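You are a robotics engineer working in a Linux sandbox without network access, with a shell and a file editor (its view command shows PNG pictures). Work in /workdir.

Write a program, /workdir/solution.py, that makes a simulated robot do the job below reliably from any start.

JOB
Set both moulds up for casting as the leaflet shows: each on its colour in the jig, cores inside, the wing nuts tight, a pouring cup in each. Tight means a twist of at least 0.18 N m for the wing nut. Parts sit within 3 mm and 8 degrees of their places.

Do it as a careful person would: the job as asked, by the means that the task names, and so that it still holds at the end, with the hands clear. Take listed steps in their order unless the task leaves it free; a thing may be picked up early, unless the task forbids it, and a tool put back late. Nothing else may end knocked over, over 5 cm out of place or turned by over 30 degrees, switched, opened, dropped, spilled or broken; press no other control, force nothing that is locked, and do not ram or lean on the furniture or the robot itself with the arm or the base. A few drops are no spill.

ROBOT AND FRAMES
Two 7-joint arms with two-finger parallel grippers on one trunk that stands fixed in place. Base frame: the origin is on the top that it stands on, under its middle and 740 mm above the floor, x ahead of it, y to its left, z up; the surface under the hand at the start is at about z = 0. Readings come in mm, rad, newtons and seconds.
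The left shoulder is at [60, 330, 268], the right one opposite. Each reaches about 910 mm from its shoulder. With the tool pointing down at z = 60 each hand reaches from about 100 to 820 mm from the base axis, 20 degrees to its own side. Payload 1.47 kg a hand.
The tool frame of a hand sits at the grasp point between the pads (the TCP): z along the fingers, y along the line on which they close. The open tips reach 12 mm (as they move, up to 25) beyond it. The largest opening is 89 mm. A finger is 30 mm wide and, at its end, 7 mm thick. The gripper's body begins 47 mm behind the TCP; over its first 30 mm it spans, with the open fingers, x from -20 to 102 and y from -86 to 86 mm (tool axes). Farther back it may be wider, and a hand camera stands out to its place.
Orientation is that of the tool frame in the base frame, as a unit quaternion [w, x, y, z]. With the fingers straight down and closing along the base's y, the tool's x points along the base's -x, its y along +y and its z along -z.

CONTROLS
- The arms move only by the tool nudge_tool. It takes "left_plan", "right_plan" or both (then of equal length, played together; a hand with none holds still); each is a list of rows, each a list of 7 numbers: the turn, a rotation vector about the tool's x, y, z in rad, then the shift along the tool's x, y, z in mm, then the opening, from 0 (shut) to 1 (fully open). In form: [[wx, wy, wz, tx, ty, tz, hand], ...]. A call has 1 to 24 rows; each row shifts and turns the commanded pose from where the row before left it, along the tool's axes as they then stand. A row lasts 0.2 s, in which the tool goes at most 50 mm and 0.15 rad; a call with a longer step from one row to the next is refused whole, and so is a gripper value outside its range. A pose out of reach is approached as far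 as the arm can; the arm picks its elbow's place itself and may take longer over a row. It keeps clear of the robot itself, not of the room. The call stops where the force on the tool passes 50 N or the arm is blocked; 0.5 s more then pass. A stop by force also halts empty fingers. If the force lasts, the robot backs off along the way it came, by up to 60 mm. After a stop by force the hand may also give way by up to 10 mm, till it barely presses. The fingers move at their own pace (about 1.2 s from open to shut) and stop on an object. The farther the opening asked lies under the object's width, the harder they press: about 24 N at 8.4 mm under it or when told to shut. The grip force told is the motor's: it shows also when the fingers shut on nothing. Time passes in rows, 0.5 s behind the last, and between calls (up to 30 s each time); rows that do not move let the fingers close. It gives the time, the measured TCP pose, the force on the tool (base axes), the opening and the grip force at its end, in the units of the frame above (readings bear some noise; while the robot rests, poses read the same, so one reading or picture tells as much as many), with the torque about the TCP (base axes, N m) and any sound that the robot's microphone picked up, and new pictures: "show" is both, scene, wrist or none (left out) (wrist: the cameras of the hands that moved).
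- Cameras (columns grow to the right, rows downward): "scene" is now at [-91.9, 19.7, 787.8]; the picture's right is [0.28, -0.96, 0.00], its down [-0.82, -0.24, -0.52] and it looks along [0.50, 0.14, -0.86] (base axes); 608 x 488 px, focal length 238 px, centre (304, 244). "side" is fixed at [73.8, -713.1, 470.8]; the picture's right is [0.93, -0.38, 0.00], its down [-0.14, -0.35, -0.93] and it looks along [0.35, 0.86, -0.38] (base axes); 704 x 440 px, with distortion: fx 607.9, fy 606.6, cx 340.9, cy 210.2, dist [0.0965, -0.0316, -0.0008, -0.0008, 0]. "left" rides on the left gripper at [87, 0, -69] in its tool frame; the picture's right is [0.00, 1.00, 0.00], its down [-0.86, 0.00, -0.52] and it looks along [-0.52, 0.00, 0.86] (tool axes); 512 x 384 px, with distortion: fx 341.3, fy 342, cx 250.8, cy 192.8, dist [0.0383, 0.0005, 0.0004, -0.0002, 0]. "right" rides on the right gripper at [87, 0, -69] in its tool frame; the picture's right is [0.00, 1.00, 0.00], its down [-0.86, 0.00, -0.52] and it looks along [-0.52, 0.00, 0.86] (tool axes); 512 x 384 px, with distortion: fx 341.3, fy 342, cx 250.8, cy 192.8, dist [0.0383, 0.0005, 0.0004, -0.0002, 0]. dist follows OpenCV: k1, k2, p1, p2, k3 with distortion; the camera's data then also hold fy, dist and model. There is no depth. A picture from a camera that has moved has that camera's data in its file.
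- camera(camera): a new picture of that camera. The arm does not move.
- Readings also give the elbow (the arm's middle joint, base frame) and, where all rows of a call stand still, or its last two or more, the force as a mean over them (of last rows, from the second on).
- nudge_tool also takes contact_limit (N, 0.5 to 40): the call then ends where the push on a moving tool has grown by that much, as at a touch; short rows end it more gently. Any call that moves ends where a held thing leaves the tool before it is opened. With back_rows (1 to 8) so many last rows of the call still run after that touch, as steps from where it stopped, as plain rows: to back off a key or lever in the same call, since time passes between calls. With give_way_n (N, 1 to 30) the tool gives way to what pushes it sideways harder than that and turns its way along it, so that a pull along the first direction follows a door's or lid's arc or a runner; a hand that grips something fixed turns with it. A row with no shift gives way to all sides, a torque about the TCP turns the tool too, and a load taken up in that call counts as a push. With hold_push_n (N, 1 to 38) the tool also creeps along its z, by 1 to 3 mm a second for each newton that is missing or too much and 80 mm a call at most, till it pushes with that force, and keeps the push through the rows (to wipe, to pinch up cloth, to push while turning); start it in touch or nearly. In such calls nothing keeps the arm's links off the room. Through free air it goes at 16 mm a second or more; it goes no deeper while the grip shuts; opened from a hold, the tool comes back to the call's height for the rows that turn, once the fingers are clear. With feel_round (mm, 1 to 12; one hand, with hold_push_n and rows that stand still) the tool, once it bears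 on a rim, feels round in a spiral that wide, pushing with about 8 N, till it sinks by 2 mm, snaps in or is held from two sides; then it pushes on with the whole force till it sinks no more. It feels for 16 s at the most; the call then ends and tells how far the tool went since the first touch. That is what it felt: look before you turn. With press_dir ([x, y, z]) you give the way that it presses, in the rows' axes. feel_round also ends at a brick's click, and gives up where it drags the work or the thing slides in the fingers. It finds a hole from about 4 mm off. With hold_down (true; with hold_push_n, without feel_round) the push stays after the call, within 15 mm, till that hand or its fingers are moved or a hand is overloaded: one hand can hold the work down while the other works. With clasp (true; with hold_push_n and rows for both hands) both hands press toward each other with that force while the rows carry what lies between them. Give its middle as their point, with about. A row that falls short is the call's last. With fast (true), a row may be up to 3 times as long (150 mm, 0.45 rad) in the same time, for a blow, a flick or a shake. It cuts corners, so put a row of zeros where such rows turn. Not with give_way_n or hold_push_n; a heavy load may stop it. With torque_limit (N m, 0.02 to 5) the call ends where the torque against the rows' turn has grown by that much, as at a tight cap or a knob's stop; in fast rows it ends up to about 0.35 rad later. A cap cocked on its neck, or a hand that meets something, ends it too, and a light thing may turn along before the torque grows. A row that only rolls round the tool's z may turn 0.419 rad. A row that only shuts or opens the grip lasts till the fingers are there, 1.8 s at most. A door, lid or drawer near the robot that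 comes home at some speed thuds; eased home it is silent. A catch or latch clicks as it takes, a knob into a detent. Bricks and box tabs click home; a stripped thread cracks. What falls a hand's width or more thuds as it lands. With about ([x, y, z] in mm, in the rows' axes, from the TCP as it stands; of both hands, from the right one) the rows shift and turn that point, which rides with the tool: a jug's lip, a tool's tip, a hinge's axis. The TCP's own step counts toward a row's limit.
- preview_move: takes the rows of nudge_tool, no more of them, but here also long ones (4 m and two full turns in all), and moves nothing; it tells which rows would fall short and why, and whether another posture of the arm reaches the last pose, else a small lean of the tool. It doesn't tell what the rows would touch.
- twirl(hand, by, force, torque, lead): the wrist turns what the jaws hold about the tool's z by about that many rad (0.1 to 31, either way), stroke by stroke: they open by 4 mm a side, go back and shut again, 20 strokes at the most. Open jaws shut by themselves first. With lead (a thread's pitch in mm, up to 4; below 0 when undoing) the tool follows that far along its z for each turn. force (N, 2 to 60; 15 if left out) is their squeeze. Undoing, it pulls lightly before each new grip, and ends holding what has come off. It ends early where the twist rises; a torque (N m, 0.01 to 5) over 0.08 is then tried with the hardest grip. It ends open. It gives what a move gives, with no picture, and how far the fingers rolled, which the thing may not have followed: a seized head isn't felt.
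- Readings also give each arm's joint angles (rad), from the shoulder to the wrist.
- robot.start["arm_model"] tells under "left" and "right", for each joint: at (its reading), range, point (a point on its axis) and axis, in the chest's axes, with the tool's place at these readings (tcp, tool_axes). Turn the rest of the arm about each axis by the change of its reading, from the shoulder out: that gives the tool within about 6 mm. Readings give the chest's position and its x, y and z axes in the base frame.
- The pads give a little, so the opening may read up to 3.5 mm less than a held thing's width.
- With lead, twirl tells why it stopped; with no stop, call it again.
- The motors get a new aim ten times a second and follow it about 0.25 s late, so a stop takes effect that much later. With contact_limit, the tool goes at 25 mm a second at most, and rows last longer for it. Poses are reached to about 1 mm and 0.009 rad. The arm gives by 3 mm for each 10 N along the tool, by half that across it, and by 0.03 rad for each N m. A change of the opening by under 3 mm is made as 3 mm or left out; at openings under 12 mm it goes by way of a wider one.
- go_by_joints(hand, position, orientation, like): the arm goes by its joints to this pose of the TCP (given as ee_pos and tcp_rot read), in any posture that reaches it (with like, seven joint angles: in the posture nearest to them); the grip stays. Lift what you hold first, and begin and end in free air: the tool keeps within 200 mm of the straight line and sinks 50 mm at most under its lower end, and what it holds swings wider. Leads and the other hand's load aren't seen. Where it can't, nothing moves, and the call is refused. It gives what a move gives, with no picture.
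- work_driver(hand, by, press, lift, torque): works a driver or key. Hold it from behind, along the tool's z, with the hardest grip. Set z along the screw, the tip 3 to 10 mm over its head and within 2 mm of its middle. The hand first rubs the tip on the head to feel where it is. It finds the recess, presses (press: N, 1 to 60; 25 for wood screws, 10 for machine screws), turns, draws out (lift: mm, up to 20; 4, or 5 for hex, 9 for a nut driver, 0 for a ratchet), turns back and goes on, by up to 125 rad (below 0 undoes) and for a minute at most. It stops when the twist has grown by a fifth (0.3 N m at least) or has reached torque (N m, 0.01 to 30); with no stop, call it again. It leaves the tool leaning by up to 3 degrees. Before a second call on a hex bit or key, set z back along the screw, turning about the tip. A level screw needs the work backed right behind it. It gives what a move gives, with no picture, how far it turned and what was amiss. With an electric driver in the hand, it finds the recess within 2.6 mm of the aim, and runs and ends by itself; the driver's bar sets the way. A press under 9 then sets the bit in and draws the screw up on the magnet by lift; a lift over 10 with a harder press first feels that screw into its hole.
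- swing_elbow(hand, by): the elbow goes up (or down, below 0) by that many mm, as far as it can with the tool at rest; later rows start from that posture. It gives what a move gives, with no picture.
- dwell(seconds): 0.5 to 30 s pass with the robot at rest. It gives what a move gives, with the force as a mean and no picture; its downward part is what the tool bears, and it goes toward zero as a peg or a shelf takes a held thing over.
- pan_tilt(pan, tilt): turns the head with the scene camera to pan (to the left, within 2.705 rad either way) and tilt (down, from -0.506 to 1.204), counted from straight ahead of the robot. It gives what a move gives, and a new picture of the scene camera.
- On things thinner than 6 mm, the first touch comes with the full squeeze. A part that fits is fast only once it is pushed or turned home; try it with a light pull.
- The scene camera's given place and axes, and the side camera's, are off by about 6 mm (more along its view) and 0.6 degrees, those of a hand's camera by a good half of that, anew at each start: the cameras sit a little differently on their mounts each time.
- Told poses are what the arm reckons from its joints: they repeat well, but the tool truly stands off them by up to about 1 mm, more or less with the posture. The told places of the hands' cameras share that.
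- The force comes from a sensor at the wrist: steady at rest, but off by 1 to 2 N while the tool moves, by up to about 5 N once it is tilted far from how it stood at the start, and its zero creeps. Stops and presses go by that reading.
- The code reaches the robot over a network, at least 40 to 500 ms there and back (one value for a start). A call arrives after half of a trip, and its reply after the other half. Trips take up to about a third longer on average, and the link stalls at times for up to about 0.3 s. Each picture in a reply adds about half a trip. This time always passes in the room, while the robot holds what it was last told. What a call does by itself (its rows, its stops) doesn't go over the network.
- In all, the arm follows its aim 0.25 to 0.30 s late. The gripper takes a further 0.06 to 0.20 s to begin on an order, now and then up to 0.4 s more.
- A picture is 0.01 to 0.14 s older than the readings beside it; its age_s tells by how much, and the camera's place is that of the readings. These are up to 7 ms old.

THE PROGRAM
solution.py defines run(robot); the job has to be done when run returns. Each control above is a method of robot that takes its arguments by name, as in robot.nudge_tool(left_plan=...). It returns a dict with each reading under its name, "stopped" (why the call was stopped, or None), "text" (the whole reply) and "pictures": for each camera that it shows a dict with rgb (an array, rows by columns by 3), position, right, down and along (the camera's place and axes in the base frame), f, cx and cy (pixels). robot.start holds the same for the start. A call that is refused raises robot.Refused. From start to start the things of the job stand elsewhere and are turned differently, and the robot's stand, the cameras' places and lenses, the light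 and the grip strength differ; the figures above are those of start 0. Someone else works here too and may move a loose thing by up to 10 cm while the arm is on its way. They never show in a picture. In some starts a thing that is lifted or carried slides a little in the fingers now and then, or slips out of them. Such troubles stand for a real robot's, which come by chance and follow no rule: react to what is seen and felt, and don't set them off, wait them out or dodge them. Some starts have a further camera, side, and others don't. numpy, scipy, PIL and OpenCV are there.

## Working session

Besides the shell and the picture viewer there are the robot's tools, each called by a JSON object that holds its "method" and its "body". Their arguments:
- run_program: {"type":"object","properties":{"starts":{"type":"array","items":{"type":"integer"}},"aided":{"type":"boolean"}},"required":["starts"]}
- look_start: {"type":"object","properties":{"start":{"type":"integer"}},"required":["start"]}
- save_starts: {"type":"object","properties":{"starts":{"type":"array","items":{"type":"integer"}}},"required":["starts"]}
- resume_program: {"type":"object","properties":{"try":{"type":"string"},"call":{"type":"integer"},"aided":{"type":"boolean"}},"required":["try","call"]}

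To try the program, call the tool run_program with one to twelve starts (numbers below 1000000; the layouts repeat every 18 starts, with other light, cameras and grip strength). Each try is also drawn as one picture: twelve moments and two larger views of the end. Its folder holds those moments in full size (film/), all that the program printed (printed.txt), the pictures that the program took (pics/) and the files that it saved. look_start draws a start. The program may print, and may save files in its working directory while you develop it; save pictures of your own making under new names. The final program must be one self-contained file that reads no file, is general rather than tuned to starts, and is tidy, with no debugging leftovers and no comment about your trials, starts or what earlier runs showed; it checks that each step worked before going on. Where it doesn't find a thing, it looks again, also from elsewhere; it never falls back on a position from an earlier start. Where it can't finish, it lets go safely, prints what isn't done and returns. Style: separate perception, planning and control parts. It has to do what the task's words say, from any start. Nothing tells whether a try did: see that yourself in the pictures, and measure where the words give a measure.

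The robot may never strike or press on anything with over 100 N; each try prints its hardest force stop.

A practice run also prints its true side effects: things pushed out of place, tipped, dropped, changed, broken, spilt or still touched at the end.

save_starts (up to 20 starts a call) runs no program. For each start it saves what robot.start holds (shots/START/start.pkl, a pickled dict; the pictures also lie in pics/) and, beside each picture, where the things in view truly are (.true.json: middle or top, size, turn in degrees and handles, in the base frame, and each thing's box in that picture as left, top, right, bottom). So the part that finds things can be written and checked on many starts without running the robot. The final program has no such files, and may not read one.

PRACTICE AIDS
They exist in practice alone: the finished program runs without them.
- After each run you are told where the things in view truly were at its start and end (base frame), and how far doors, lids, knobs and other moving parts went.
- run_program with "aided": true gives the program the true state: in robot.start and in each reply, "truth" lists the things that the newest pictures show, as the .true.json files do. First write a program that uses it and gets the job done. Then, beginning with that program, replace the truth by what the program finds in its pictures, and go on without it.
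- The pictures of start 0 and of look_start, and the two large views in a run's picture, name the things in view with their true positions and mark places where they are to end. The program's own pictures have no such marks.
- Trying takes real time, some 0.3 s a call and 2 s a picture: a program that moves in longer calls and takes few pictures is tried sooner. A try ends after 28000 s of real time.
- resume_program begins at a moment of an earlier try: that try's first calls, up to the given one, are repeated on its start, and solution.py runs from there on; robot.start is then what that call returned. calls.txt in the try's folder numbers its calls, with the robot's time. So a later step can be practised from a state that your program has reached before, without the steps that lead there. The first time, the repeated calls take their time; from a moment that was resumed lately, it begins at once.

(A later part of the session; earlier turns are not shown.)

```bash
cd /workdir; cat src/38_bench.py src/60_job.py
```

```text
# ----------------------------------------------------------------------------
# Perception: close views, and what is known of the work place
# ----------------------------------------------------------------------------


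def set_down(thing, supports):
    """A fitted part, levelled if it nearly is and put to rest on what bears it; the eye judges both poorly."""
    if thing.shape is BAR and lean_of(thing.pose) > 90 * DEG:
        thing = flipped(thing)
    thing = next(iter(levelled(thing, (5 if thing.shape.radius > 30 else 16) * DEG)), thing)
    for _ in range(3):
        thing = thing.moved(shift(z=-min(support.distance(thing.skin).min() for support in supports)))
    return thing


def level_spin(thing):
    """The same round part with its frame spun so that its y is level."""
    up = thing.pose[2, :3]
    if not thing.shape.is_round or abs(up[2]) > 0.99:
        return thing
    return replace(thing, pose=thing.pose @ turn(z=np.arctan2(up[1], up[0])))


def flipped(thing):
    middle = thing.shape.centre
    return replace(thing, pose=thing.pose @ shift(*middle) @ turn(y=np.pi) @ shift(*-middle))


def lead_over_flipped(view, thing, blockers):
    """How much better a view bears a part out than the part turned end over end, by the edges that differ."""
    first, second = (Outline(view, guess, blockers) for guess in (thing, flipped(thing)))
    scale, scores = view.scale(thing.centre), []
    for own, other in ((first, second), (second, first)):
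        differs = norm(own.pixels[:, None] - other.pixels, axis=2).min(axis=1, initial=np.inf) > 0.9 * scale
        support = (sample(view.edge_field, own.pixels) * own.doubled).sum(axis=1)
        scores.append((support - UNSUPPORTED_EDGE_COST * own.lengths)[differs].sum())
    return (scores[0] - scores[1]) / scale


def fit_resting(views, thing, supports, blockers):
    """Fits a part that is known roughly. It may lie in any of the rests near its pose, and a core the other way up."""
    guesses = [set_down(guess, supports) for guess in levelled(thing, 30 * DEG)]
    guesses += [] if levelled(thing, DEG) else [set_down(thing, supports)]
    guesses += [slide(views[-1], guess, 5 * views[-1].scale(thing.centre), blockers) for guess in guesses]
    best = ranked(fit_loose(views, guess, blockers, (5, 3, 2, 1.5)) for guess in guesses)[0]
    if thing.shape in CORE.values() and sum(lead_over_flipped(view, best, blockers) for view in views) < -2:
        best = flipped(best)
    best = level_spin(set_down(best, supports))
    return refine(views, best, (1, 1, 0.05, 1e-3, 1e-3, 0.05), blockers, reaches=(3, 2, 1.5))


def fit_on_stud(views, nut):
    """Fits a wing nut that may have been turned some way down from the top of its stud."""
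    guesses = [replace(nut, pose=nut.pose @ shift(z=-depth) @ turn(z=yaw * DEG))
               for depth in range(0, 9, 2) for yaw in range(0, 180, 10)]
    best = max(guesses, key=lambda guess: rough_score(views, guess))
    return refine(views, best, (1, 1, 2, 1e-3, 1e-3, 0.1), reaches=(4, 3, 2, 1.5))


class Bench:
    """What is known of the work place. The anchor is where the jig stood at first, as the working arm has it.
    Bystanders are kept in the anchor's frame, placed parts in the jig's, and all else in the base frame."""

    def __init__(self, anchor, bases):
        self.anchor, self.jig_drift = anchor, frame()
        self.feet = [Thing(ROBOT_FOOT, shift(*base)) for base in (*bases, (0, 0))]
        self.bystanders, self.loose, self.doubted, self.placed, self.last_seen = [], [], [], {}, {}
        self.assembly = JIG

    @property
    def jig_pose(self):
        return self.anchor @ self.jig_drift

    @property
    def board(self):
        return Thing(BOARD, self.anchor)

    @property
    def furniture(self):
        return [*self.feet, *(thing.moved(self.anchor) for thing in self.bystanders)]

    @property
    def set_up(self):
        return [thing.moved(self.jig_pose) for thing in (*map(Thing, JIG_PIECES), *self.placed.values())]

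    @property
    def supports(self):
        return [Thing(TABLE, self.anchor), self.board, *self.set_up]

    def obstacles(self, but=None):
        """What the hand has to keep clear of; it may graze the table and the board."""
        return [Thing(TABLE, raised(self.anchor, -1)), Thing(BOARD, raised(self.anchor, -1)), *self.blockers(but)]

    def blockers(self, but=None):
        return [*self.set_up, *self.furniture, *(thing for thing in self.loose if thing is not but)]

    def record(self, seat, thing):
        """Notes what sits in a seat; None empties it."""
        self.placed = {key: value for key, value in {**self.placed, seat: thing}.items() if value}
        self.assembly = merged([Thing(JIG), *self.placed.values()])

    def on_show(self):
        """The filled seats whose parts are neither covered nor screwed down."""
        lids = [thing for thing in self.placed.values() if thing.shape not in CORE.values()]
        return [seat for seat, thing in self.placed.items() if seat.part is not NUT
                and clearance([thing], [lid for lid in lids if lid.centre[2] > thing.centre[2] + 2], 3) > 2]

    def of_kind(self, part):
        return [thing for thing in self.loose if thing.shape is part]

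    def unplaced(self, part):
        return STOCK[part] - [seat.part for seat in self.placed].count(part)

    def forget(self, thing):
        self.loose = [other for other in self.loose if other is not thing]

    def doubt(self, thing):
        """Drops a part that isn't as it seemed. It is to be looked for, and counts for less if seen there again."""
        self.forget(thing)
        self.doubted.append(thing)
        self.last_seen[thing.shape] = thing.centre

    def doubts_on(self, thing):
        return sum(old.shape is thing.shape and overlap(old, thing) for old in self.doubted)

    def count_likely(self, part):
        return sum(self.doubts_on(thing) < 2 for thing in self.of_kind(part))

    def search(self, views, parts, method=identify):
        """Takes in what one camera's views show of these kinds of part, as far as the stock allows."""
        others = [thing for thing in self.loose if thing.shape not in parts]
        found = find_parts(views, parts, [*self.set_up, *self.furniture, *others], self.board, self.supports, method)
        afloat = [norm(set_down(thing, self.supports).centre - thing.centre) > 7 for thing in found]
        found = [replace(thing, score=thing.score * 0.4 ** (self.doubts_on(thing) + is_afloat))
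                 for thing, is_afloat in zip(found, afloat)]
        found = distinct([*(thing for thing in self.loose if thing.shape in parts), *found])
        LOG('  found', [(t.shape.name[:9], *t.centre.round().astype(int).tolist(), round(lean_of(t.pose) / DEG), round(t.score)) for t in found])
        for part in parts:
            best = [thing for thing in found if thing.shape is part][:self.unplaced(part)]
            others += [level_spin(set_down(thing, self.supports)) for thing in best]
        self.loose = others

    def lies_on_jig(self, thing):
        x, y, _ = apply(inverse(self.jig_pose), thing.centre)
        return PLATE.distance(np.array([(x, y, -1)]))[0] < 0

    def stud_of(self, thing):
        """For a wing nut that sits on a stud, the same nut in line with the stud and on its top."""
        x, y, z = apply(inverse(self.jig_pose), thing.pose[:3, 3])
        if thing.shape is NUT and z > STUD_HEIGHT - 12 and np.hypot(x, abs(y) - STUD_OFFSET) < 4:
            return Thing(NUT, self.jig_pose @ shift(0, np.sign(y) * STUD_OFFSET, STUD_HEIGHT))
        return None

    def confirm(self, views, thing):
        """Fits a loose part anew in close views. None, and it is doubted, if it isn't there."""
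        blockers, on_stud = self.blockers(but=thing), self.stud_of(thing)
        best = fit_on_stud(views, on_stud) if on_stud else fit_resting(views, thing, self.supports, blockers)
        LOG('  confirm', thing.shape.name, best.centre, 'moved', best.centre - thing.centre, 'lean', round(lean_of(best.pose) / DEG), 'ratio', round(judge(views[-1:], best, blockers)[1], 2), 'col', round(colour_share(views[-1:], best, blockers), 2), round(best.score))
        if not is_there(views[-1], best, blockers):
            return self.doubt(thing)
        self.forget(thing)
        self.loose.append(best)
        return best

    def sight_jig(self, view, blockers, search=False):
        """Takes the jig's pose from a view, and with it the arm's error in this posture.
        Tells whether the view shows the jig; with search, it may have been moved far."""
        jig = Thing(self.assembly, self.jig_pose)
        if search:
            guesses = [slide(view, replace(jig, pose=jig.pose @ turn(z=yaw * DEG)), SEARCH_BORDER)
                       for yaw in range(-60, 61, 3)]
            jig = refine([view], max(guesses, key=lambda guess: guess.score), (5, 5, 0.1, 1e-4, 1e-4, 0.05))
        jig = refine([view], jig, (0.7, 0.7, 0.4, 1e-4, 1e-4, 0.005), blockers, reaches=(4, 3, 2, 1.5))
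        support = judge([view], jig, blockers)[1]
        LOG('  jig', (inverse(self.anchor) @ jig.pose)[:3, 3], round(support, 2))
        if support > 0.4:
            self.jig_drift = inverse(self.anchor) @ jig.pose
        return support > 0.4

    def seated(self, view, seat):
        """The seat's part, in the jig's frame, if the view shows it within 2 mm and 4 degrees of its place."""
        expected = Thing(seat.part, self.jig_pose @ seat.pose)
        others = [thing for thing in self.set_up if norm(thing.centre - expected.centre) > 4]
        guesses = (expected, slide(view, expected, 8 * view.scale(expected.centre), others))
        fits = [refine([view], guess, (1, 1, 0.7, 0.02, 0.02, 0.05), others) for guess in guesses]
        seen = fits[1] if fits[1].score > 1.1 * fits[0].score else fits[0]
        error = inverse(expected.pose) @ seen.pose
        LOG('  seated', error[:3, 3], turn_of(error) / DEG, round(judge([view], seen, others)[1], 2), round(colour_share([view], seen, others), 2))
        if is_there(view, seen, others) and norm(seen.centre - expected.centre) < 2 and lean_of(error) < 4 * DEG:
            return Thing(seat.part, seat.pose @ shift(*0.5 * error[:2, 3]))
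        return None


def is_there(view, thing, blockers):
    least_support = 0.24 if thing.shape is NUT else 0.38
    return judge([view], thing, blockers)[1] > least_support and colour_share([view], thing, blockers) > 0.2


def fit_held(view, tool, held, squash):
    """Where a held part sits in the tool's frame. Between the pads it can only slide, and turn about y.
    squash: the share of its width that they leave it."""
    squash = np.diag([1, min(1, squash) if held.shape.is_soft else 1, 1, 1])
    axes, thing = tool[:3, :3], held.moved(tool @ squash)
    sway = 0.004 if thing.shape.radius > 30 else 0.02
    kept = refine([view], thing, (1, 0.3, 0.4, sway, 0.03, sway), axes=axes, reaches=(4, 3, 2, 1.5))
    guesses = [thing.moved(tool @ shift(x, 0, z) @ turn(y=pitch * DEG) @ inverse(tool))
               for x in range(-9, 10, 3) for z in range(-3, 13, 3) for pitch in range(-18, 19, 6)]
    guesses = sorted(guesses, key=lambda guess: -rough_score([view], guess))[:5]
    slid = [refine([view], guess, (3, 0.3, 3, sway, 0.1, sway), axes=axes, reaches=(5, 3, 2, 1.5)) for guess in guesses]
    best = max([replace(kept, score=1.15 * kept.score + 5), *slid], key=lambda fit: fit.score)
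    fitted = replace(best, pose=inverse(tool) @ best.pose @ inverse(squash @ held.pose) @ held.pose)
    LOG('  held', fitted.pose[:3, 3] - held.pose[:3, 3], turn_of(fitted.pose @ inverse(held.pose)) / DEG, 'ratio', round(judge([view], best)[1], 2), round(kept.score), [round(f.score) for f in slid])
    return fitted


# ----------------------------------------------------------------------------
# The job
# ----------------------------------------------------------------------------

ATTEMPTS = 20


def planners_for(bench, seat, thing):
    """The ways of moving a part towards its seat, the most wanted first.
    What has fallen on the jig is taken off first, so that the jig can be looked over."""
    seating = partial(plan_seating, bench, seat)
    standing, laying, pushing = (partial(plan, bench) for plan in (plan_standing, plan_laying, plan_pushing))
    if bench.stud_of(thing):
        return [seating]
    planners = [standing, seating, laying] if bench.lies_on_jig(thing) else [seating, standing, laying]
    return [pushing, *planners] if bench.doubts_on(thing) > 2 else [*planners, pushing]


def advance(worker, seat):
    """Brings a part into its seat or, where it lies badly for that, to a spot from which it is easier to take."""
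    bench = worker.bench
    place, lost_at = apply(bench.jig_pose, seat.pose[:3, 3]), bench.last_seen.get(seat.part)
    if seat.part is not NUT and lost_at is not None and flat_distance(lost_at, place) < 40 and worker.inspect([seat]):
        return
    worker.find(seat.part, lost_at)
    if worker.needs_review and not any(map(bench.lies_on_jig, bench.loose)) and not worker.review():
        return
    things = sorted(bench.of_kind(seat.part), key=lambda thing: (thing.score < SURE_SCORE, norm(thing.centre - place)))
    things = list(filter(bench.lies_on_jig, things)) or things
    transfer = worker.close_in(*worker.choose(things, planners_for(bench, seat, things[0])))
    if not transfer.grasp:
        worker.push(transfer)
        return
    worker.grip(transfer)
    if transfer.seat and seat.part is NUT:
        if not (bench.stud_of(transfer.thing) and worker.nut_holds()):
            worker.lift()
            worker.start_nut(seat, transfer.place.tool)
        bench.record(seat, Thing(NUT, worker.run_nut_down(seat)))
    elif transfer.seat:
        worker.lift()
        worker.insert(seat, transfer.place.tool)
        worker.let_go(transfer.place.opening)
        if not worker.inspect([seat]):
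            raise Setback(f"the {seat.part.name} doesn't sit in its place")
    else:
        worker.lift()
        worker.put_down(transfer.place)


def complete(worker, seats):
    """Fills these seats in their order, and at the end looks again at the parts on show."""
    bench, attempts = worker.bench, Counter()
    while True:
        seat = next((seat for seat in seats if seat not in bench.placed), None)
        CHECKPOINT('SEAT ' + (seat.part.name if seat else 'review'))
        attempts[seat] += 1
        if attempts[seat] > ATTEMPTS:
            raise Setback("one step keeps going wrong")
        try:
            if seat:
                advance(worker, seat)
            elif worker.inspect(bench.on_show()):
                return
        except (Setback, worker.robot.Refused, *MISFITS) as setback:
            LOG('SETBACK', setback if isinstance(setback, Setback) else __import__('traceback').format_exc())
            print(f"Setback: {setback}.")
            worker.recover()


def run(robot):
    """Does the leaflet's steps in their order, takes the hands clear, and prints what isn't done."""
    worker, steps = Worker(robot), leaflet_steps()
    STEPS_FOR_LOG(steps)
    try:
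        worker.get_ready()
        for seats in itertools.accumulate(steps):
            complete(worker, seats)
    except (Setback, robot.Refused, *MISFITS) as trouble:
        print(f"Stopped: {trouble}.")
        worker.recover()
    worker.withdraw()
    for seat in itertools.chain(*steps):
        if not (worker.bench and seat in worker.bench.placed):
            print(f"Not done: the {seat.part.name} isn't in its place.")
```

```bash
cd /workdir; cat src/55_work.py
```

```text
# ----------------------------------------------------------------------------
# Control: the skills of the two hands
# ----------------------------------------------------------------------------


class Setback(Exception):
    """A step went wrong in a way that another attempt may mend."""


MISFITS = (ValueError, IndexError, cv2.error)  # what a fit raises where a picture shows too little
CALIBRATION_VIEWS = (  # x and y in the jig, distance, and heading and pitch in degrees
    (0, 0, 290, 180, 25), (20, 0, 120, 180, 0), (10, 0, 120, 130, 0), (10, 20, 120, 85, 0),
    (0, 0, 130, 180, 25), (10, 0, 120, 230, 0), (10, -20, 120, 275, 0))
SURVEY_SPOTS = ((130, 100), (130, 270), (130, 440), (-85, 440), (-85, 270), (-85, 100))
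SEARCH_VIEWS = ((180, 250), (135, 230), (225, 230))  # heading in degrees, and distance
NEAR_SEARCH_VIEWS = ((180, 260), (130, 200), (230, 200))
HEAD_POSES = ((0.2, 1.0), (-0.3, 1.0), (0.7, 1.0), (0.2, 0.7))
PARK_HEIGHT = 340.0
DETOUR = 80.0  # away from the robot, where the arm has come too near to it
STROKE_HEADING = 270 * DEG
LAST_STROKE_END = 20 * DEG
NUT_GRIP_HEIGHT = 3.0
NUT_CLEAR_GAP = 47.0
NUT_CENTRING = 0.07  # mm for each N of sideways pull
TIGHT = 0.32  # N m, with a margin over what the job asks


class Worker:
    """The skills of the two hands. One works at a time, while the other waits at its side."""

    def __init__(self, robot):
        self.robot = robot
        self.hands = [Hand(robot, side) for side in ("left", "right")]
        self.hand = self.bench = self.transfer = None
        self.needs_review = False
        self.search_rounds = itertools.cycle(itertools.product(SEARCH_VIEWS, self.hands))

    # Getting about

    def park(self, hand):
        """Takes a hand up and out to its side."""
        side = hand.outward * self.bench.anchor[1, 3] if self.bench else 0
        goal = tool_pose(hand.base, (300, hand.outward * max(420, side + 400), PARK_HEIGHT), np.pi)
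        hand.move(raised(hand.aim, np.clip(180 - hand.aim[2, 3], 0, None)))
        near = hand.aim[:2, 3] - hand.base
        near = hand.base + near * np.clip(norm(near), 250, 480) / norm(near)
        hand.move(at(hand.aim, (*near, PARK_HEIGHT)))
        if not hand.go_upright(goal):
            hand.follow(route(hand, goal, []))

    def withdraw(self):
        """Takes both hands clear of the work."""
        for hand in self.hands:
            self.park(hand)

    def use(self, hand):
        """Makes a hand the working one."""
        if self.hand not in (None, hand):
            self.park(self.hand)
        self.hand = hand
        if hand.anchor is not None:
            self.bench.anchor = hand.anchor

    def go(self, goal, gently=False):
        """Takes the working hand to a pose; tells whether it got there. Gently, it stops at a touch on the way down."""
        hand, obstacles = self.hand, self.bench.obstacles()
        arrived = hand.follow(route(hand, goal, obstacles))
        if not arrived and not hand.stopped and flat_distance(hand.aim[:3, 3], goal[:3, 3]) > 30:
            LOG('  detour', hand.side, goal[:3, 3], hand.pose[:3, 3], hand.joints)
            hand.follow(route(hand, shift(x=DETOUR) @ hand.aim, obstacles))
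            arrived = hand.follow(route(hand, goal, obstacles))
        arrived = arrived and (hand.move(goal, 8, contact_limit=8) if gently else hand.move(goal))
        if not arrived: LOG('  go fell short', hand.side, goal[:3, 3], hand.pose[:3, 3], hand.stopped, hand.joints)
        self.check_hold()
        return arrived

    def open_to(self, gap):
        """Sets the working hand's opening, rising first till the fingers have room for that."""
        hand, obstacles = self.hand, self.bench.obstacles()
        for tool in [raised(hand.aim, height) for height in range(0, 121, 15)]:
            if all(clearance(hand_at(tool, each), obstacles, 6) > 5 for each in np.linspace(hand.gap, gap, 4)):
                break
        if tool[2, 3] > hand.aim[2, 3]:
            hand.move(tool)
        hand.set_gap(gap)

    def descend(self, goal, step, limit):
        """Lowers the tool in short rows till it meets something; tells how far above the goal it stands."""
        self.hand.move(goal, step, contact_limit=limit)
        self.check_hold()
        return self.hand.pose[2, 3] - goal[2, 3]

    def check_hold(self):
        hand = self.hand
        if hand.held and hand.has_lost_hold():
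            part, hand.held = hand.held.shape, None
            self.bench.last_seen[part] = hand.pose[:3, 3]
            raise Setback(f"the {part.name} slipped out of the fingers")

    # Looking

    def look_at(self, target, distance, heading=np.pi, pitch=None):
        hand = self.hand
        if pitch is None:
            pitch = np.interp(flat_distance(target, hand.base), (150, 400), (0, 28)) * DEG
        self.go(aimed_at(hand.base, target, distance, heading, pitch))
        return hand.look()

    def survey(self, distance=340, heading=np.pi):
        """Views of the working hand's half of the bench."""
        spots = [(x, self.hand.outward * y, -PLATE_THICKNESS) for x, y in SURVEY_SPOTS]
        return [self.look_at(spot, distance, heading) for spot in apply(self.bench.anchor, spots)]

    def locate_jig(self):
        """Finds the jig roughly with the head's camera, if need be with the hands out of its way."""
        jig = find_jig(View(self.robot.start["pictures"]["scene"], Camera()))
        for pan, tilt in HEAD_POSES:
            if not jig:
                self.withdraw()
                jig = find_jig(View(self.robot.pan_tilt(pan=pan, tilt=tilt)["pictures"]["scene"], Camera()))
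        if not jig:
            raise Setback("the jig isn't to be seen")
        return jig

    def calibrate(self, jig):
        """Calibrates the working hand's camera on the jig; gives the jig as this hand has it, and an overview."""
        for _ in range(3):
            views = [self.look_at(apply(jig.pose, (x, y, 0)), distance, heading * DEG, pitch * DEG)
                     for x, y, distance, heading, pitch in CALIBRATION_VIEWS]
            fitted, miss = calibrate(views, slide(views[0], jig, 40))
            LOG('calibrated', self.hand.side, fitted.pose[:3, 3], self.hand.camera.mount_error[:3, 3], round(miss, 2))
            if miss < 0.7:
                return fitted, views[0]
            self.hand.camera.mount_error = frame()
            jig = find_jig(self.look_at(jig.pose[:3, 3], 330)) or jig
        raise Setback(f"the {self.hand.side} camera's views of the jig don't agree")

    def get_ready(self):
        """Finds the jig, calibrates both hand cameras on it and takes stock of the parts."""
        jig, surveys = self.locate_jig(), {}
        self.bench = bench = Bench(jig.pose, [hand.base for hand in self.hands])
        self.withdraw()
        for hand in self.hands:
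            self.use(hand)
            hand.set_gap(FULL_GAP)
            jig, overview = self.calibrate(jig)
            bench.anchor = hand.anchor = jig.pose
            surveys[hand] = [overview, *self.survey()]
            hand.camera.grey = board_grey(surveys[hand], jig)
        views = [view for views in surveys.values() for view in views]
        bystanders = [find_leaflet(surveys[self.hand], jig), *find_cloth(views)]
        bench.bystanders = [thing.moved(inverse(jig.pose)) for thing in bystanders]
        for hand, views in surveys.items():
            bench.anchor = hand.anchor
            bench.search(views, list(STOCK))
        LOG('stock', [(t.shape.name[:9], *t.centre.round().astype(int).tolist(), round(t.score)) for t in bench.loose])

    def find(self, part, lost_at):
        """Looks for a part that has gone astray round where it was, and for a missing one all over the bench."""
        bench = self.bench
        bench.last_seen.pop(part, None)
        if lost_at is not None:
            spot = ground_under(lost_at, bench.supports)
            self.open_to(FULL_GAP)
            views = [self.look_at(spot, distance, heading * DEG) for heading, distance in NEAR_SEARCH_VIEWS]
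            bench.search(views, [part], identify_tumbled)
        for _ in self.hands:
            if bench.count_likely(part):
                break
            (heading, distance), hand = next(self.search_rounds)
            self.use(hand)
            self.open_to(FULL_GAP)
            views = self.survey(distance, heading * DEG)
            for method in (identify, identify_tumbled):
                if not bench.count_likely(part):
                    bench.search(views, [part], method)
        if not bench.of_kind(part):
            raise Setback(f"no {part.name} is to be seen")

    def sight_held(self):
        """Looks how the held part sits between the fingers; gives the view."""
        hand = self.hand
        view = hand.look()
        self.check_hold()
        hand.held = fit_held(view, hand.pose, hand.held, (hand.gap + 0.15) / self.transfer.grasp.width)
        return view

    def inspect(self, seats):
        """Tells whether these seats have their parts, looking from several sides if need be, and records it."""
        hand, bench = self.hand, self.bench
        if not seats:
            return True
        self.open_to(FULL_GAP)
        expected = [Thing(seat.part, bench.jig_pose @ seat.pose) for seat in seats]
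        middle = np.mean([thing.centre for thing in expected], axis=0)
        for heading in (None, 180, 120, 240):
            view = self.look_at(middle, 175, heading * DEG) if heading else hand.look()
            bench.sight_jig(view, [thing for seat, thing in zip(seats, expected) if seat not in bench.placed])
            for seat in list(seats):
                seen = bench.seated(view, seat)
                if seen:
                    bench.record(seat, seen)
                    bench.last_seen.pop(seat.part, None)
                    seats = [other for other in seats if other is not seat]
            if not seats:
                return True
        for seat in seats:
            bench.record(seat, None)
            bench.last_seen[seat.part] = apply(bench.jig_pose, seat.pose[:3, 3])
        return False

    def review(self):
        """Finds the jig again, wherever it is now, and tells whether the parts on show are still in their seats."""
        bench = self.bench
        self.open_to(FULL_GAP)
        for heading, distance in NEAR_SEARCH_VIEWS:
            view = self.look_at(bench.jig_pose[:3, 3], distance + 40, heading * DEG)
            if bench.sight_jig(view, []) or bench.sight_jig(view, [], search=True):
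                self.needs_review = False
                return self.inspect(bench.on_show())
        raise Setback("the jig isn't to be seen")

    # Taking and putting

    def choose(self, things, planners):
        """Takes on the hand that suits the first of the planners that has a way; gives that planner and its plan."""
        for planner, thing in itertools.product(planners, things):
            drafts = [(draft.cost + (hand is not self.hand), hand) for hand in self.hands
                      for draft in [planner(hand, thing, False)] if draft]
            for _, hand in sorted(drafts, key=lambda entry: entry[0]):
                self.use(hand)
                transfer = planner(hand, thing, True)
                if transfer:
                    return planner, transfer
        self.bench.doubt(things[0])
        for hand in self.hands:
            hand.verdicts.clear()
        raise Setback(f"neither hand has a way to take the {things[0].shape.name}")

    def close_in(self, planner, transfer):
        """Comes down to just above a part, looking and planning anew on the way; gives the last plan."""
        hand, thing, views = self.hand, transfer.thing, []
        for _ in range(6):
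            self.open_to(transfer.pick.opening)
            tips = hand_at(transfer.pick.tool, hand.opening)[0].bounds[0][2]
            if not self.go(backed(transfer.pick.tool, thing.bounds[1][2] - tips + (10 if views else 55))):
                hand.rule_out(transfer.pick.tool)
                raise Setback(f"the {hand.side} hand didn't get to the {thing.shape.name}")
            views.append(hand.look())
            seen = self.bench.confirm(views, thing)
            if not seen:
                raise Setback(f"the {thing.shape.name} isn't where it was")
            thing, before, transfer = seen, transfer, planner(hand, seen, True)
            if not transfer:
                raise Setback(f"the {thing.shape.name} has to be taken in another way")
            distance, angle = apart(before.pick.tool, transfer.pick.tool)
            if distance > 10 or angle > 20 * DEG:
                views = []
            if len(views) > 1 or not transfer.grasp:
                return transfer
        raise Setback(f"the views of the {thing.shape.name} don't agree")

    def grip(self, transfer):
        """Lowers the fingers round a part, shuts them, and checks by their gap that they hold it."""
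        hand, thing = self.hand, transfer.thing
        LOG('  pick', hand.side, transfer.pick.tool[:3, 3], 'pitch', round(transfer.grasp.pitch / DEG), 'w', transfer.grasp.width, 'open', transfer.pick.opening, transfer.place.opening, 'head', round(heading_of(hand.base, transfer.pick.tool) / DEG), round(heading_of(hand.base, transfer.place.tool) / DEG), 'cost', round(transfer.grasp.cost, 1), round(transfer.pick.cost, 1), round(transfer.place.cost, 1))
        hand.set_gap(transfer.pick.opening)
        hand.move(backed(transfer.pick.tool, hand.aim[2, 3] - transfer.pick.tool[2, 3] - 3))
        if all(self.descend(transfer.pick.tool, step, 6) > 3 for step in (3, 1)):
            hand.rule_out(transfer.pick.tool)
            self.bench.doubt(thing)
            raise Setback(f"the fingers met something on the way to the {thing.shape.name}")
        hand.set_gap(0)
        LOG('  gripped', hand.gap, 'err', (inverse(transfer.pick.tool) @ hand.pose)[:3, 3], hand.force)
        if not -4.5 < hand.gap - transfer.grasp.width < 1.5:
            self.let_go(transfer.pick.opening)
            self.bench.doubt(thing)
            raise Setback(f"the fingers missed the {thing.shape.name}")
        self.bench.forget(thing)
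        self.transfer = transfer
        hand.held, hand.held_gap = squared(thing.moved(inverse(hand.pose))), hand.gap

    def lift(self):
        is_free = self.hand.move(raised(self.hand.aim, 15), 5, contact_limit=12)
        self.check_hold()
        if not is_free:
            raise Setback(f"the {self.hand.held.shape.name} is caught on something")

    def let_go(self, opening):
        hand = self.hand
        hand.held = None
        hand.set_gap(opening)
        hand.follow([backed(hand.aim, height) for height in (3, 8, 14, 22, 32, 45)])

    def put_down(self, stance):
        """Puts the held part down where it is with the hand in this stance."""
        hand, bench = self.hand, self.bench
        goal = stance.tool @ inverse(self.transfer.grasp.tool)
        self.go(raised(stance.tool, 20), gently=True)
        self.sight_held()
        tool = holding_at(goal, hand.held, stance.tool)
        if clearance(hand_at(tool, stance.opening), bench.obstacles(), 1) < 0.3:
            tool = stance.tool
        hand.move(raised(tool, 10))
        self.descend(raised(tool, -10), 1, 4)
        thing = hand.held.moved(hand.pose)
        LOG('  put down', thing.centre, round(lean_of(thing.pose) / DEG), bool(hand.stopped))
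        self.let_go(stance.opening)
        if lean_of(thing.pose) < thing.shape.safe_lean + 10 * DEG:
            thing = replace(thing, pose=frame(thing.pose[:3, 3]) @ turn(z=yaw_of(thing.pose)))
        bench.loose.append(level_spin(set_down(thing, bench.supports)))

    def push(self, transfer):
        """Pushes a part along with the shut fingers; it is then to be looked for."""
        hand, bench, thing, start = self.hand, self.bench, transfer.thing, transfer.pick.tool
        LOG('  push', hand.side, start[:3, 3], transfer.place.tool[:3, 3] - start[:3, 3], round(heading_of(hand.base, start) / DEG))
        if self.go(at(start, (*start[:2, 3], hand.aim[2, 3]))) and self.descend(start, 3, 4) < 3:
            hand.move(transfer.place.tool, 5, contact_limit=7)
        LOG('  pushed', hand.pose[:3, 3] - start[:3, 3], hand.force, hand.stopped)
        hand.rule_out(start)
        bench.forget(thing)
        bench.doubted = [old for old in bench.doubted if not overlap(old, thing)]
        bench.last_seen[thing.shape] = thing.centre + hand.pose[:3, 3] - start[:3, 3]
        hand.move(raised(hand.aim, 60), 10)

    def recover(self):
        """Frees the hand after a setback: what it still holds goes back to where it came from."""
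        hand, self.needs_review = self.hand or self.hands[0], True
        try:
            if not hand.held:
                hand.set_gap(max(hand.opening, min(hand.gap + 8, FULL_GAP)))
            hand.move(raised(hand.aim, 30), 10)
            self.check_hold()
            if hand.held:
                self.put_down(self.transfer.pick)
        except (Setback, self.robot.Refused, *MISFITS) as setback:
            print(f"Setback: {setback}.")

    def line_up(self, seat, tool):
        """Hovers over a seat and gives the tool pose, near this one, that brings the held part into it."""
        hand, bench = self.hand, self.bench
        for _ in range(3):
            arrived = self.go(raised(tool, seat.entry + 7), gently=True)
            if flat_distance(hand.pose[:3, 3], tool[:3, 3]) > 30:
                break
            view = self.sight_held()
            if not bench.sight_jig(view, [hand.held.moved(hand.pose)]):
                raise Setback("the jig doesn't look as it should")
            before, tool = tool, holding_at(bench.jig_pose @ seat.release, hand.held, tool)
            if clearance(hand_at(tool, hand.gap), bench.obstacles(), 1) < -0.5:
                raise Setback(f"the {seat.part.name} has slid too far between the fingers")
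            distance, angle = apart(before, tool)
            if arrived and distance < 4 and angle < 5 * DEG:
                return tool
        hand.rule_out(self.transfer.pick.tool)
        hand.rule_out(self.transfer.place.tool)
        raise Setback(f"the {hand.side} hand didn't get to the jig")

    def insert(self, seat, tool):
        """Lowers the held part into its seat; where it keeps catching, feels round for the way in."""
        hand = self.hand
        for attempt in range(4):
            tool = self.line_up(seat, tool)
            hand.move(raised(tool, seat.entry + 2), 3)
            hand.settle()
            height = self.descend(raised(tool, -2), 1, 9) - 2
            LOG('  insert off', hand.pose[:2, 3] - tool[:2, 3], 'height', round(height, 2), hand.force, bool(hand.stopped))
            if height > seat.play and attempt > 1:
                hand.press(hold_push_n=10, feel_round=3)
                height = hand.pose[2, 3] - tool[2, 3]
                LOG('  felt', hand.pose[:3, 3] - tool[:3, 3], hand.force, hand.stopped)
            if height < seat.play:
                return
        raise Setback(f"the {seat.part.name} doesn't go into its place")

    # The wing nuts

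    def nut_holds(self):
        """Whether a light pull fails to take the held nut off its stud."""
        holds = not self.hand.move(raised(self.hand.aim, 4), 0.5, contact_limit=4)
        self.check_hold()
        return holds

    def start_nut(self, seat, tool):
        """Sets the held nut on its stud and turns it half a turn, till it holds."""
        hand = self.hand
        tool = turned_about(tool, apply(tool, hand.held.centre), STROKE_HEADING - heading_of(hand.base, tool))
        for _ in range(3):
            self.insert(seat, tool)
            start, axis = hand.aim, apply(hand.aim, hand.held.centre)
            stroke = [turned_about(start, axis, -angle) for angle in np.linspace(0, np.pi, MAX_ROWS + 1)[1:]]
            hand.press(stroke, hold_push_n=5, torque_limit=0.15)
            LOG('  started', hand.pose[2, 3] - start[2, 3], hand.force, hand.torque[2], hand.stopped)
            if hand.stopped:
                hand.move(raised(start, 1))
            elif self.nut_holds():
                return
        raise Setback("the wing nut doesn't catch its thread")

    def run_nut_down(self, seat):
        """Turns the started nut in half turns, which suit its wings, till it is tight; gives its pose in the jig.
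        The axis of the turns follows the stud's sideways pull, so that the jig isn't dragged."""
        hand, bench = self.hand, self.bench
        nut, hand.held = hand.held.moved(hand.pose).pose, None
        bottom = apply(bench.jig_pose, seat.pose[:3, 3])
        azimuth = azimuth_of(hand.base, nut)
        wings, height = yaw_of(nut) - azimuth, min(nut[2, 3] - bottom[2], seat.drop - THREAD_LEAD / 2)

        def helix(start, end, drop, step):
            grip = NUT_GRIP_HEIGHT + tip_depth(hand.held_gap)
            return [tool_pose(hand.base, bottom + (0, 0, grip + max(height - share * drop, 0)),
                              start + share * (end - start))
                    for share in np.linspace(0, 1, 2 + int(abs(end - start) / step))]

        hand.set_gap(NUT_CLEAR_GAP)
        hand.settle()
        while height > -2.5 * THREAD_LEAD:
            wings = LAST_STROKE_END + (wings - LAST_STROKE_END) % np.pi
            hand.follow(helix(hand.heading(), wings + np.pi, 0, ROW_ROLL))
            hand.set_gap(0)
            if abs(hand.gap - hand.held_gap) > 2.5:
                break
            hand.follow(helix(wings + np.pi, wings, THREAD_LEAD / 2, ROW_ROLL if height > 2.5 else ROW_TURN),
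                        torque_limit=0.12)
            height -= THREAD_LEAD / 2
            LOG('   stroke', round(height, 2), hand.pose[:3, 3] - hand.aim[:3, 3], hand.force, hand.torque[2], hand.gap, bool(hand.stopped), bottom)
            if hand.stopped and self.tighten(bottom):
                if height > 1.5:
                    break
                pose = inverse(bench.jig_pose) @ hand.pose @ TOOL_DOWN
                self.let_go(NUT_CLEAR_GAP)
                return seat.pose @ turn(z=yaw_of(pose))
            wings, pull = hand.heading(), hand.force
            hand.set_gap(NUT_CLEAR_GAP)
            bottom[:2] += NUT_CENTRING * (pull - hand.force)[:2]
        self.let_go(NUT_CLEAR_GAP)
        bench.loose.append(Thing(NUT, shift(*bottom) @ turn(z=wings + azimuth), SURE_SCORE))
        raise Setback("the wing nut doesn't run down its stud")

    def tighten(self, axis):
        """Turns on in small steps while the twist keeps up; tells whether it has become tight."""
        hand, twists = self.hand, [0.0, 0.0]
        while len(twists) < 40 and np.median(twists[-3:]) < TIGHT and (len(twists) < 9 or max(twists[-3:]) > 0.06):
            hand.follow([turned_about(hand.aim, axis, -2 * DEG if twists[-1] < 1.3 * TIGHT else 0)] * 3)
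            twists.append(hand.torque[2])
            LOG('    twist', hand.torque[2], hand.gap, round(hand.heading() / DEG))
        return np.median(twists[-3:]) >= TIGHT


def squared(held):
    """A part in the tool's frame as the closing pads leave it: midway between them, and square to them."""
    pose = held.pose
    sides = [pose[:3, :3] @ turn(z=grip.yaw)[:3, 1] for grip in held.shape.grips]
    side = max(sides, key=lambda axis: abs(axis[1]))
    if held.shape.is_round:
        side = np.cross(np.cross(pose[:3, 2], (0, 1, 0)), pose[:3, 2])
    twist = turn(*np.cross(side * np.sign(side[1]), (0, 1, 0)))
    centre = held.centre
    return held.moved(shift(centre[0], 0, centre[2]) @ twist @ shift(*-centre))
```

```bash
cd /workdir; cat src/40_planning.py
```

```text
# ----------------------------------------------------------------------------
# Planning
# ----------------------------------------------------------------------------

PUSH_SHARES = (0.1, 0.25, 0.5, 0.75, 1)


@dataclass(frozen=True, eq=False)
class Seat:
    """Where a part goes, in the jig's frame. It is lowered to `drop` above there, or at most `play` short
    of that, and meets its guides `entry` before."""
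    part: Part
    pose: np.ndarray
    entry: float
    play: float
    drop: float = 0.0

    @property
    def release(self):
        return raised(self.pose, self.drop)


def leaflet_steps():
    """The seats that each step of the leaflet fills, in its order."""
    moulds = [(colour, side * MOULD_OFFSET) for colour, side in SIDE_OF.items()]
    parting = PATCH_THICKNESS + HALF_HEIGHT
    top = parting + HALF_HEIGHT
    bar_top = top + BAR_THICKNESS
    return [
        [Seat(LOWER[colour], shift(0, y, PATCH_THICKNESS), 4, 1.0) for colour, y in moulds],
        [Seat(CORE[colour], shift(x, y, parting - CAVITY_DEPTH), CAVITY_DEPTH - 1, 2, 1)
         for colour, y in moulds for _, x in CAVITIES[colour]],
        [Seat(UPPER[colour], shift(0, y, parting), 19 - CAVITY_DEPTH, 1.6) for colour, y in moulds],
        [Seat(BAR, shift(z=top) @ turn(z=90 * DEG), STUD_HEIGHT - top, 2)],
        [Seat(NUT, shift(0, side * STUD_OFFSET, bar_top), 1, 1.5, STUD_HEIGHT - bar_top - 0.5) for side in (1, -1)],
        [Seat(CUP, shift(0, y, bar_top - CUP_SINKS), CUP_SINKS, 2.5) for _, y in moulds],
    ]


def azimuth_of(base, pose):
    return np.arctan2(pose[1, 3] - base[1], pose[0, 3] - base[0])


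def heading_of(base, tool):
    """The tool's turn about the vertical, from 0 to 2 pi. At both ends, where the wrist runs
    out of travel, its camera is on the side of the arm's base."""
    return (yaw_of(tool @ TOOL_DOWN) - azimuth_of(base, tool)) % (2 * np.pi)


def tool_pose(base, position, heading, pitch=0.0):
    """The tool pointing down at a heading; a positive pitch raises its camera's side."""
    yaw = heading + azimuth_of(base, frame(position))
    return frame(position) @ turn(z=yaw) @ turn(y=pitch) @ TOOL_DOWN


def aimed_at(base, target, distance, heading, pitch=0.0):
    """The tool pose whose camera looks at a point from a distance."""
    return tool_pose(base, target, heading, pitch) @ CAMERA_MOUNT @ shift(z=-distance) @ inverse(CAMERA_MOUNT)


def subdivide(poses, step):
    """The poses after the first, with more put in between so that each is a row from the last."""
    dense = []
    for start, end in zip(poses, poses[1:]):
        distance, angle = apart(start, end)
        count = max(1, int(np.ceil(max(distance / step, angle / ROW_TURN))))
        dense += [blend(start, end, (index + 1) / count) for index in range(count)]
    return dense


def sweep(base, start, heading, goal):
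    """Poses from start to goal that keep off the arm's base and turn within the wrist's travel."""
    ends = (start, goal)
    headings = (heading, heading_of(base, goal))
    leans = [turn(z=-yaw_of(pose @ TOOL_DOWN)) @ at(pose @ TOOL_DOWN, 0) for pose in ends]
    least_radius = min(250, *(flat_distance(pose[:3, 3], base) for pose in ends))
    count = 1 + int(max(apart(start, goal)[0] / 35, abs(headings[1] - headings[0]) / 0.25))
    poses = []
    for share in np.linspace(0, 1, count + 1):
        position = start[:3, 3] + share * (goal[:3, 3] - start[:3, 3])
        position[:2] = base + (position[:2] - base) * max(1, least_radius / flat_distance(position, base))
        yaw = headings[0] + share * (headings[1] - headings[0]) + azimuth_of(base, frame(position))
        poses.append(frame(position) @ turn(z=yaw) @ blend(*leans, share) @ TOOL_DOWN)
    return poses


def backed(tool, height):
    """A tool pose drawn back to be this much higher, as steeply as the pads slide along what is between them."""
    way = np.array([0, 0, 1]) - tool[2, 1] * tool[:3, 1]
    return shift(*way * height / way[2]) @ tool


def hand_at(tool, gap, held=None):
    """The things that move with the tool."""
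    return [Thing(finger_shape(round(gap)), tool), Thing(HAND_BODY, tool), *([held.moved(tool)] if held else [])]


def route(hand, goal, obstacles):
    """The way to above a tool pose: none if that is near, else up, and across as low as is safe."""
    distance, angle = apart(at(hand.aim, (*hand.aim[:2, 3], 0)), at(goal, (*goal[:2, 3], 0)))
    if distance < 6 and angle < 8 * DEG:
        return []
    across = sweep(hand.base, hand.aim, hand.heading(), goal)
    lowest = [min(thing.bounds[0][2] for thing in hand_at(pose, hand.gap, hand.held)) for pose in across]
    for floor in (62, 78, 94, 118, 170, 230, 290):
        poses = [raised(pose, max(0, floor - low)) for pose, low in zip(across, lowest)]
        if all(clearance(hand_at(pose, hand.gap, hand.held), obstacles, 11) > 10 for pose in poses):
            break
    return subdivide([hand.aim, *poses], ROW_SHIFT)


@dataclass(frozen=True, eq=False)
class Grasp:
    """The tool's pose in a part's frame, with the width between the pads and how little it is liked."""
    tool: np.ndarray
    width: float
    pitch: float
    cost: float


@lru_cache(maxsize=None)
def grasps_of(part):
    """All sound grasps of a part, the best first: upright, central, and with much of a face under the pads."""
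    grasps = []
    pitches = (0, 10, 20, 30, 40, 50, 60, 68, 75, *((83, *range(90, 141, 10)) if part.on_side is not None else ()))
    pitches = [sign * pitch * DEG for pitch in pitches for sign in (1, -1)][1:]
    for rank, grip in enumerate(part.grips):
        tip, middle = tip_depth(grip.width), grip.contacts.mean(axis=0)
        for pitch, across, depth in itertools.product(pitches, (0, 4, -4, 8, -8, 12, -12), np.arange(-4, 10, 1.5)):
            tool = shift(*middle) @ turn(y=pitch) @ TOOL_DOWN @ shift(across, 0, depth - tip)
            x, _, z = apply(inverse(tool), grip.contacts).T
            covered = (np.abs(x) < 14) & (z < tip - 0.5) & (np.abs(x) - 11 + z - tip < -1)
            height = 0.5 * covered.sum() / min(7, len(set(grip.contacts[:, 0])))
            if height >= 4:
                cost = rank + abs(pitch) / (10 * DEG) + abs(across) / 8 + 0.45 * max(0, 9 - height)
                grasps.append(Grasp(turn(z=grip.yaw) @ tool, grip.width, pitch, cost))
    return sorted(grasps, key=lambda grasp: grasp.cost)


def awkwardness(hand, tool):
    """How far a tool pose is from what the arm likes; infinite where it is no use trying."""
    heading = abs(heading_of(hand.base, tool) - np.pi)
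    radius = flat_distance(tool[:3, 3] - 250 * tool[:3, 2], hand.base)
    if abs(tool[2, 1]) > 0.72 or tool[2, 2] > -np.cos(60 * DEG) or heading > 145 * DEG or not 110 < radius < 740:
        return np.inf
    across = max(0, -hand.outward * tool[1, 3])
    return (0.5 * heading ** 2 / 2 + max(0, 220 - radius) / 50 + max(0, radius - 480) / 100 + across / 200
            + 10 * abs(tool[2, 1]) + 2 * (1 + tool[2, 2]) + 8 * max(0, tool[2, 2] + np.cos(45 * DEG)))


@dataclass(frozen=True, eq=False)
class Stance:
    """The hand at a part: its tool pose, how wide it may open there, and how little that is liked."""
    tool: np.ndarray
    opening: float
    cost: float


def best_stance(hand, tools, width, plays, obstacles, limit):
    """The best of some tool poses that leaves the hand room to come down and open, if it costs less than limit."""
    best = None
    for cost, tool in sorted(tools, key=lambda entry: entry[0]):
        if cost >= limit:
            break
        if hand.reaches(tool, ask=False) is False or clearance(hand_at(tool, width), obstacles, 2) < 1.2:
            continue
        for rank, play in enumerate(plays):
            opening = min(width + 2 * play, FULL_GAP)
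            room = min(clearance(hand_at(backed(tool, height), opening), obstacles, 5) for height in (0, 12, 35))
            total = cost + 0.4 * rank + 0.35 * (5 - room)
            if room > 1.5 and total < limit:
                best, limit = Stance(tool, opening, total), total
            if room > 4.5:
                break
    return best


@dataclass(frozen=True, eq=False)
class Transfer:
    """A way to bring a part elsewhere: into a seat, or else to a free spot. Without a grasp, it is pushed."""
    thing: Thing
    grasp: Grasp
    pick: Stance
    place: Stance
    cost: float
    seat: Seat = None


def plan_transfer(hand, thing, goals, obstacles, ask, suits=lambda grasp: True):
    """The best transfer of a part to one of the goals, (cost, pose) pairs, or None.
    With ask, the robot is asked whether the arm gets there."""
    part, best = thing.shape, None
    for grasp in filter(suits, grasps_of(part)):
        limit = (best.cost if best else 40) - grasp.cost
        if limit <= 0:
            break
        picks = [thing.pose @ spin @ grasp.tool for spin in part.spins]
        picks = [(awkwardness(hand, tool) + 0.3 * hand.turn_to(tool), tool) for tool in picks]
        if min(cost for cost, _ in picks) > limit:
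            continue
        places = [(cost + awkwardness(hand, pose @ grasp.tool), pose @ grasp.tool) for cost, pose in goals]
        least = min(cost for cost, _ in places)
        while True:
            pick = best_stance(hand, picks, grasp.width, (9, 6, 3.5), obstacles, limit - least)
            place = pick and best_stance(hand, places, grasp.width, (4.5, 3), obstacles, limit - pick.cost)
            if not (place and ask) or (hand.reaches(pick.tool) and hand.reaches(place.tool)):
                break
        if place:
            best = Transfer(thing, grasp, pick, place, grasp.cost + pick.cost + place.cost)
    return best


def plan_seating(bench, seat, hand, thing, ask):
    """A transfer straight to a seat, by the part's first grip. A nut has to be held in line with the wrist."""
    def suits(grasp):
        in_line = grasp.pitch == 0 and abs(grasp.tool[0, 3]) < 1
        return grasp.width == seat.part.grips[0].width and (in_line or seat.part is not NUT)

    spins = [turn(z=yaw * DEG) for yaw in range(0, 360, 30)] if seat.part is NUT else seat.part.spins
    goals = [(0, bench.jig_pose @ seat.release @ spin) for spin in spins]
    transfer = plan_transfer(hand, thing, goals, bench.obstacles(but=thing), ask, suits)
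    return transfer and replace(transfer, seat=seat)


def free_spots(bench, hand, thing, count=3):
    """Roomy spots on the board within easy reach, apart from each other and from where the part is."""
    grid = apply(bench.anchor, [(x, y, 4 - PLATE_THICKNESS) for x in range(-95, 150, 20) for y in range(-360, 361, 20)])
    room = np.min([other.distance(grid) for other in bench.blockers(but=thing)], axis=0) - thing.shape.radius
    stretch = np.abs(norm(grid[:, :2] - hand.base, axis=1) - 380)
    appeal = np.minimum(room, 70) - 0.15 * stretch - 0.05 * norm(grid - thing.centre, axis=1)
    appeal[(room < 10) | (norm(grid - thing.centre, axis=1) < 30)] = -np.inf
    spots = []
    while len(spots) < count and np.isfinite(appeal.max()):
        spots.append(grid[appeal.argmax()] - (0, 0, 4))
        appeal[norm(grid - spots[-1], axis=1) < 90] = -np.inf
    return spots


def plan_standing(bench, hand, thing, ask):
    """A transfer that stands a part on a free spot. One that lay may be left leaning, to fall onto its foot."""
    part, leans = thing.shape, [frame()]
    if part.safe_lean and lean_of(thing.pose) > 30 * DEG:
        leans += [blend(frame(), part.on_side, share * part.safe_lean / lean_of(part.on_side)) for share in (0.5, 1)]
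    goals = [(0.5 * rank + lean_of(lean) / (12 * DEG), resting(part, lean, yaw * DEG, spot).pose @ turn(z=spin))
             for rank, spot in enumerate(free_spots(bench, hand, thing))
             for lean in leans for yaw in range(0, 360, 30) for spin in (0, np.pi)]
    return plan_transfer(hand, thing, goals, bench.obstacles(but=thing), ask) if goals else None


def plan_laying(bench, hand, thing, ask):
    """A transfer that lays a part on a free spot with its top away from the arm, which is how it can be stood up."""
    part, rest, goals = thing.shape, thing.shape.on_side, []
    for rank, spot in enumerate(free_spots(bench, hand, thing) if rest is not None else []):
        yaw = azimuth_of(hand.base, frame(spot)) - np.arctan2(rest[1, 2], rest[0, 2])
        goals += [(0.5 * rank, resting(part, rest, yaw, spot).pose @ turn(z=spin)) for spin in (0, np.pi)]
    return plan_transfer(hand, thing, goals, bench.obstacles(but=thing), ask) if goals else None


def ways_out(bench, thing):
    """The level shifts that take a part into nothing, as (cost, shift) pairs; the more room at the end, the better."""
    walls = [other for other in bench.blockers(but=thing) if other.bounds[1][2] > thing.bounds[0][2] + 3]
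    least_room = clearance([thing], walls, 1) - 1.5
    for yaw, length in itertools.product(range(0, 360, 30), (35, 70, 1.3 * thing.shape.radius)):
        way = bench.jig_pose[:3, :3] @ apply(turn(z=yaw * DEG), (length, 0, 0))
        end = thing.moved(shift(*way))
        if all(clearance([thing.moved(shift(*share * way))], walls, 1) > least_room for share in PUSH_SHARES):
            room = min(wall.distance(end.centre[None])[0] for wall in walls) - min(thing.shape.radius, 25)
            off_board = max(0, bench.board.distance(end.centre[None] * (1, 1, 0))[0])
            yield max(0, 25 - room) / 3 + length / 70 + off_board / 10, way


def tools_behind(thing, way):
    """Tool poses with the shut fingers just behind a part, as (cost, pose) pairs; the lower, the better."""
    facing = shift(*thing.centre[:2]) @ turn(z=np.arctan2(way[1], way[0]))
    x, y, z = apply(inverse(facing), thing.skin).T
    for quarter, aside, height in itertools.product(range(4), (0, 9, -9), np.arange(z.min() + 3, z.max() - 3, 4)):
        thickness = 7 if z.max() < height + 8 else 13.5
        along, across = (thickness, 15) if quarter % 2 else (15, thickness)
        met = (np.abs(y - aside) < across + 1) & (z > height - 1)
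        if met.any():
            spot = facing @ shift(x[met].min() - along - 2.5, aside, height + tip_depth(0))
            yield (height - z.min() + abs(aside)) / 8, spot @ turn(z=quarter * 90 * DEG) @ TOOL_DOWN


def plan_pushing(bench, hand, thing, ask):
    """A push with the shut fingers that takes a part to where it has more room round it."""
    obstacles = bench.obstacles(but=thing)
    options = [(first + second + awkwardness(hand, tool), tool, way)
               for first, way in ways_out(bench, thing) for second, tool in tools_behind(thing, way)]
    for cost, tool, way in sorted(options, key=lambda option: option[0]):
        passed = [tool, raised(tool, 15), raised(tool, 35), *(shift(*share * way) @ tool for share in PUSH_SHARES)]
        if (cost < np.inf and all(clearance(hand_at(pose, 0), obstacles, 2) > 1.5 for pose in passed)
                and hand.reaches(tool, ask) is not False):
            return Transfer(thing, None, Stance(tool, 0, cost), Stance(passed[-1], 0, cost), cost)
    return None


def holding_at(pose, held, like):
    """The tool pose nearest to `like` that brings the held part to a pose, or to one that looks the same."""
    spin = yaw_of(inverse(pose) @ like @ held.pose)
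    if not (held.shape.is_round or (held.shape is NUT and lean_of(pose) < DEG)):
        spin = np.pi * round(spin / np.pi)
    return pose @ turn(z=spin) @ inverse(held.pose)


def turned_about(pose, point, angle, rise=0.0):
    """A pose turned about the vertical through a point."""
    return shift(*point) @ shift(z=rise) @ turn(z=angle) @ shift(*-point) @ pose
```

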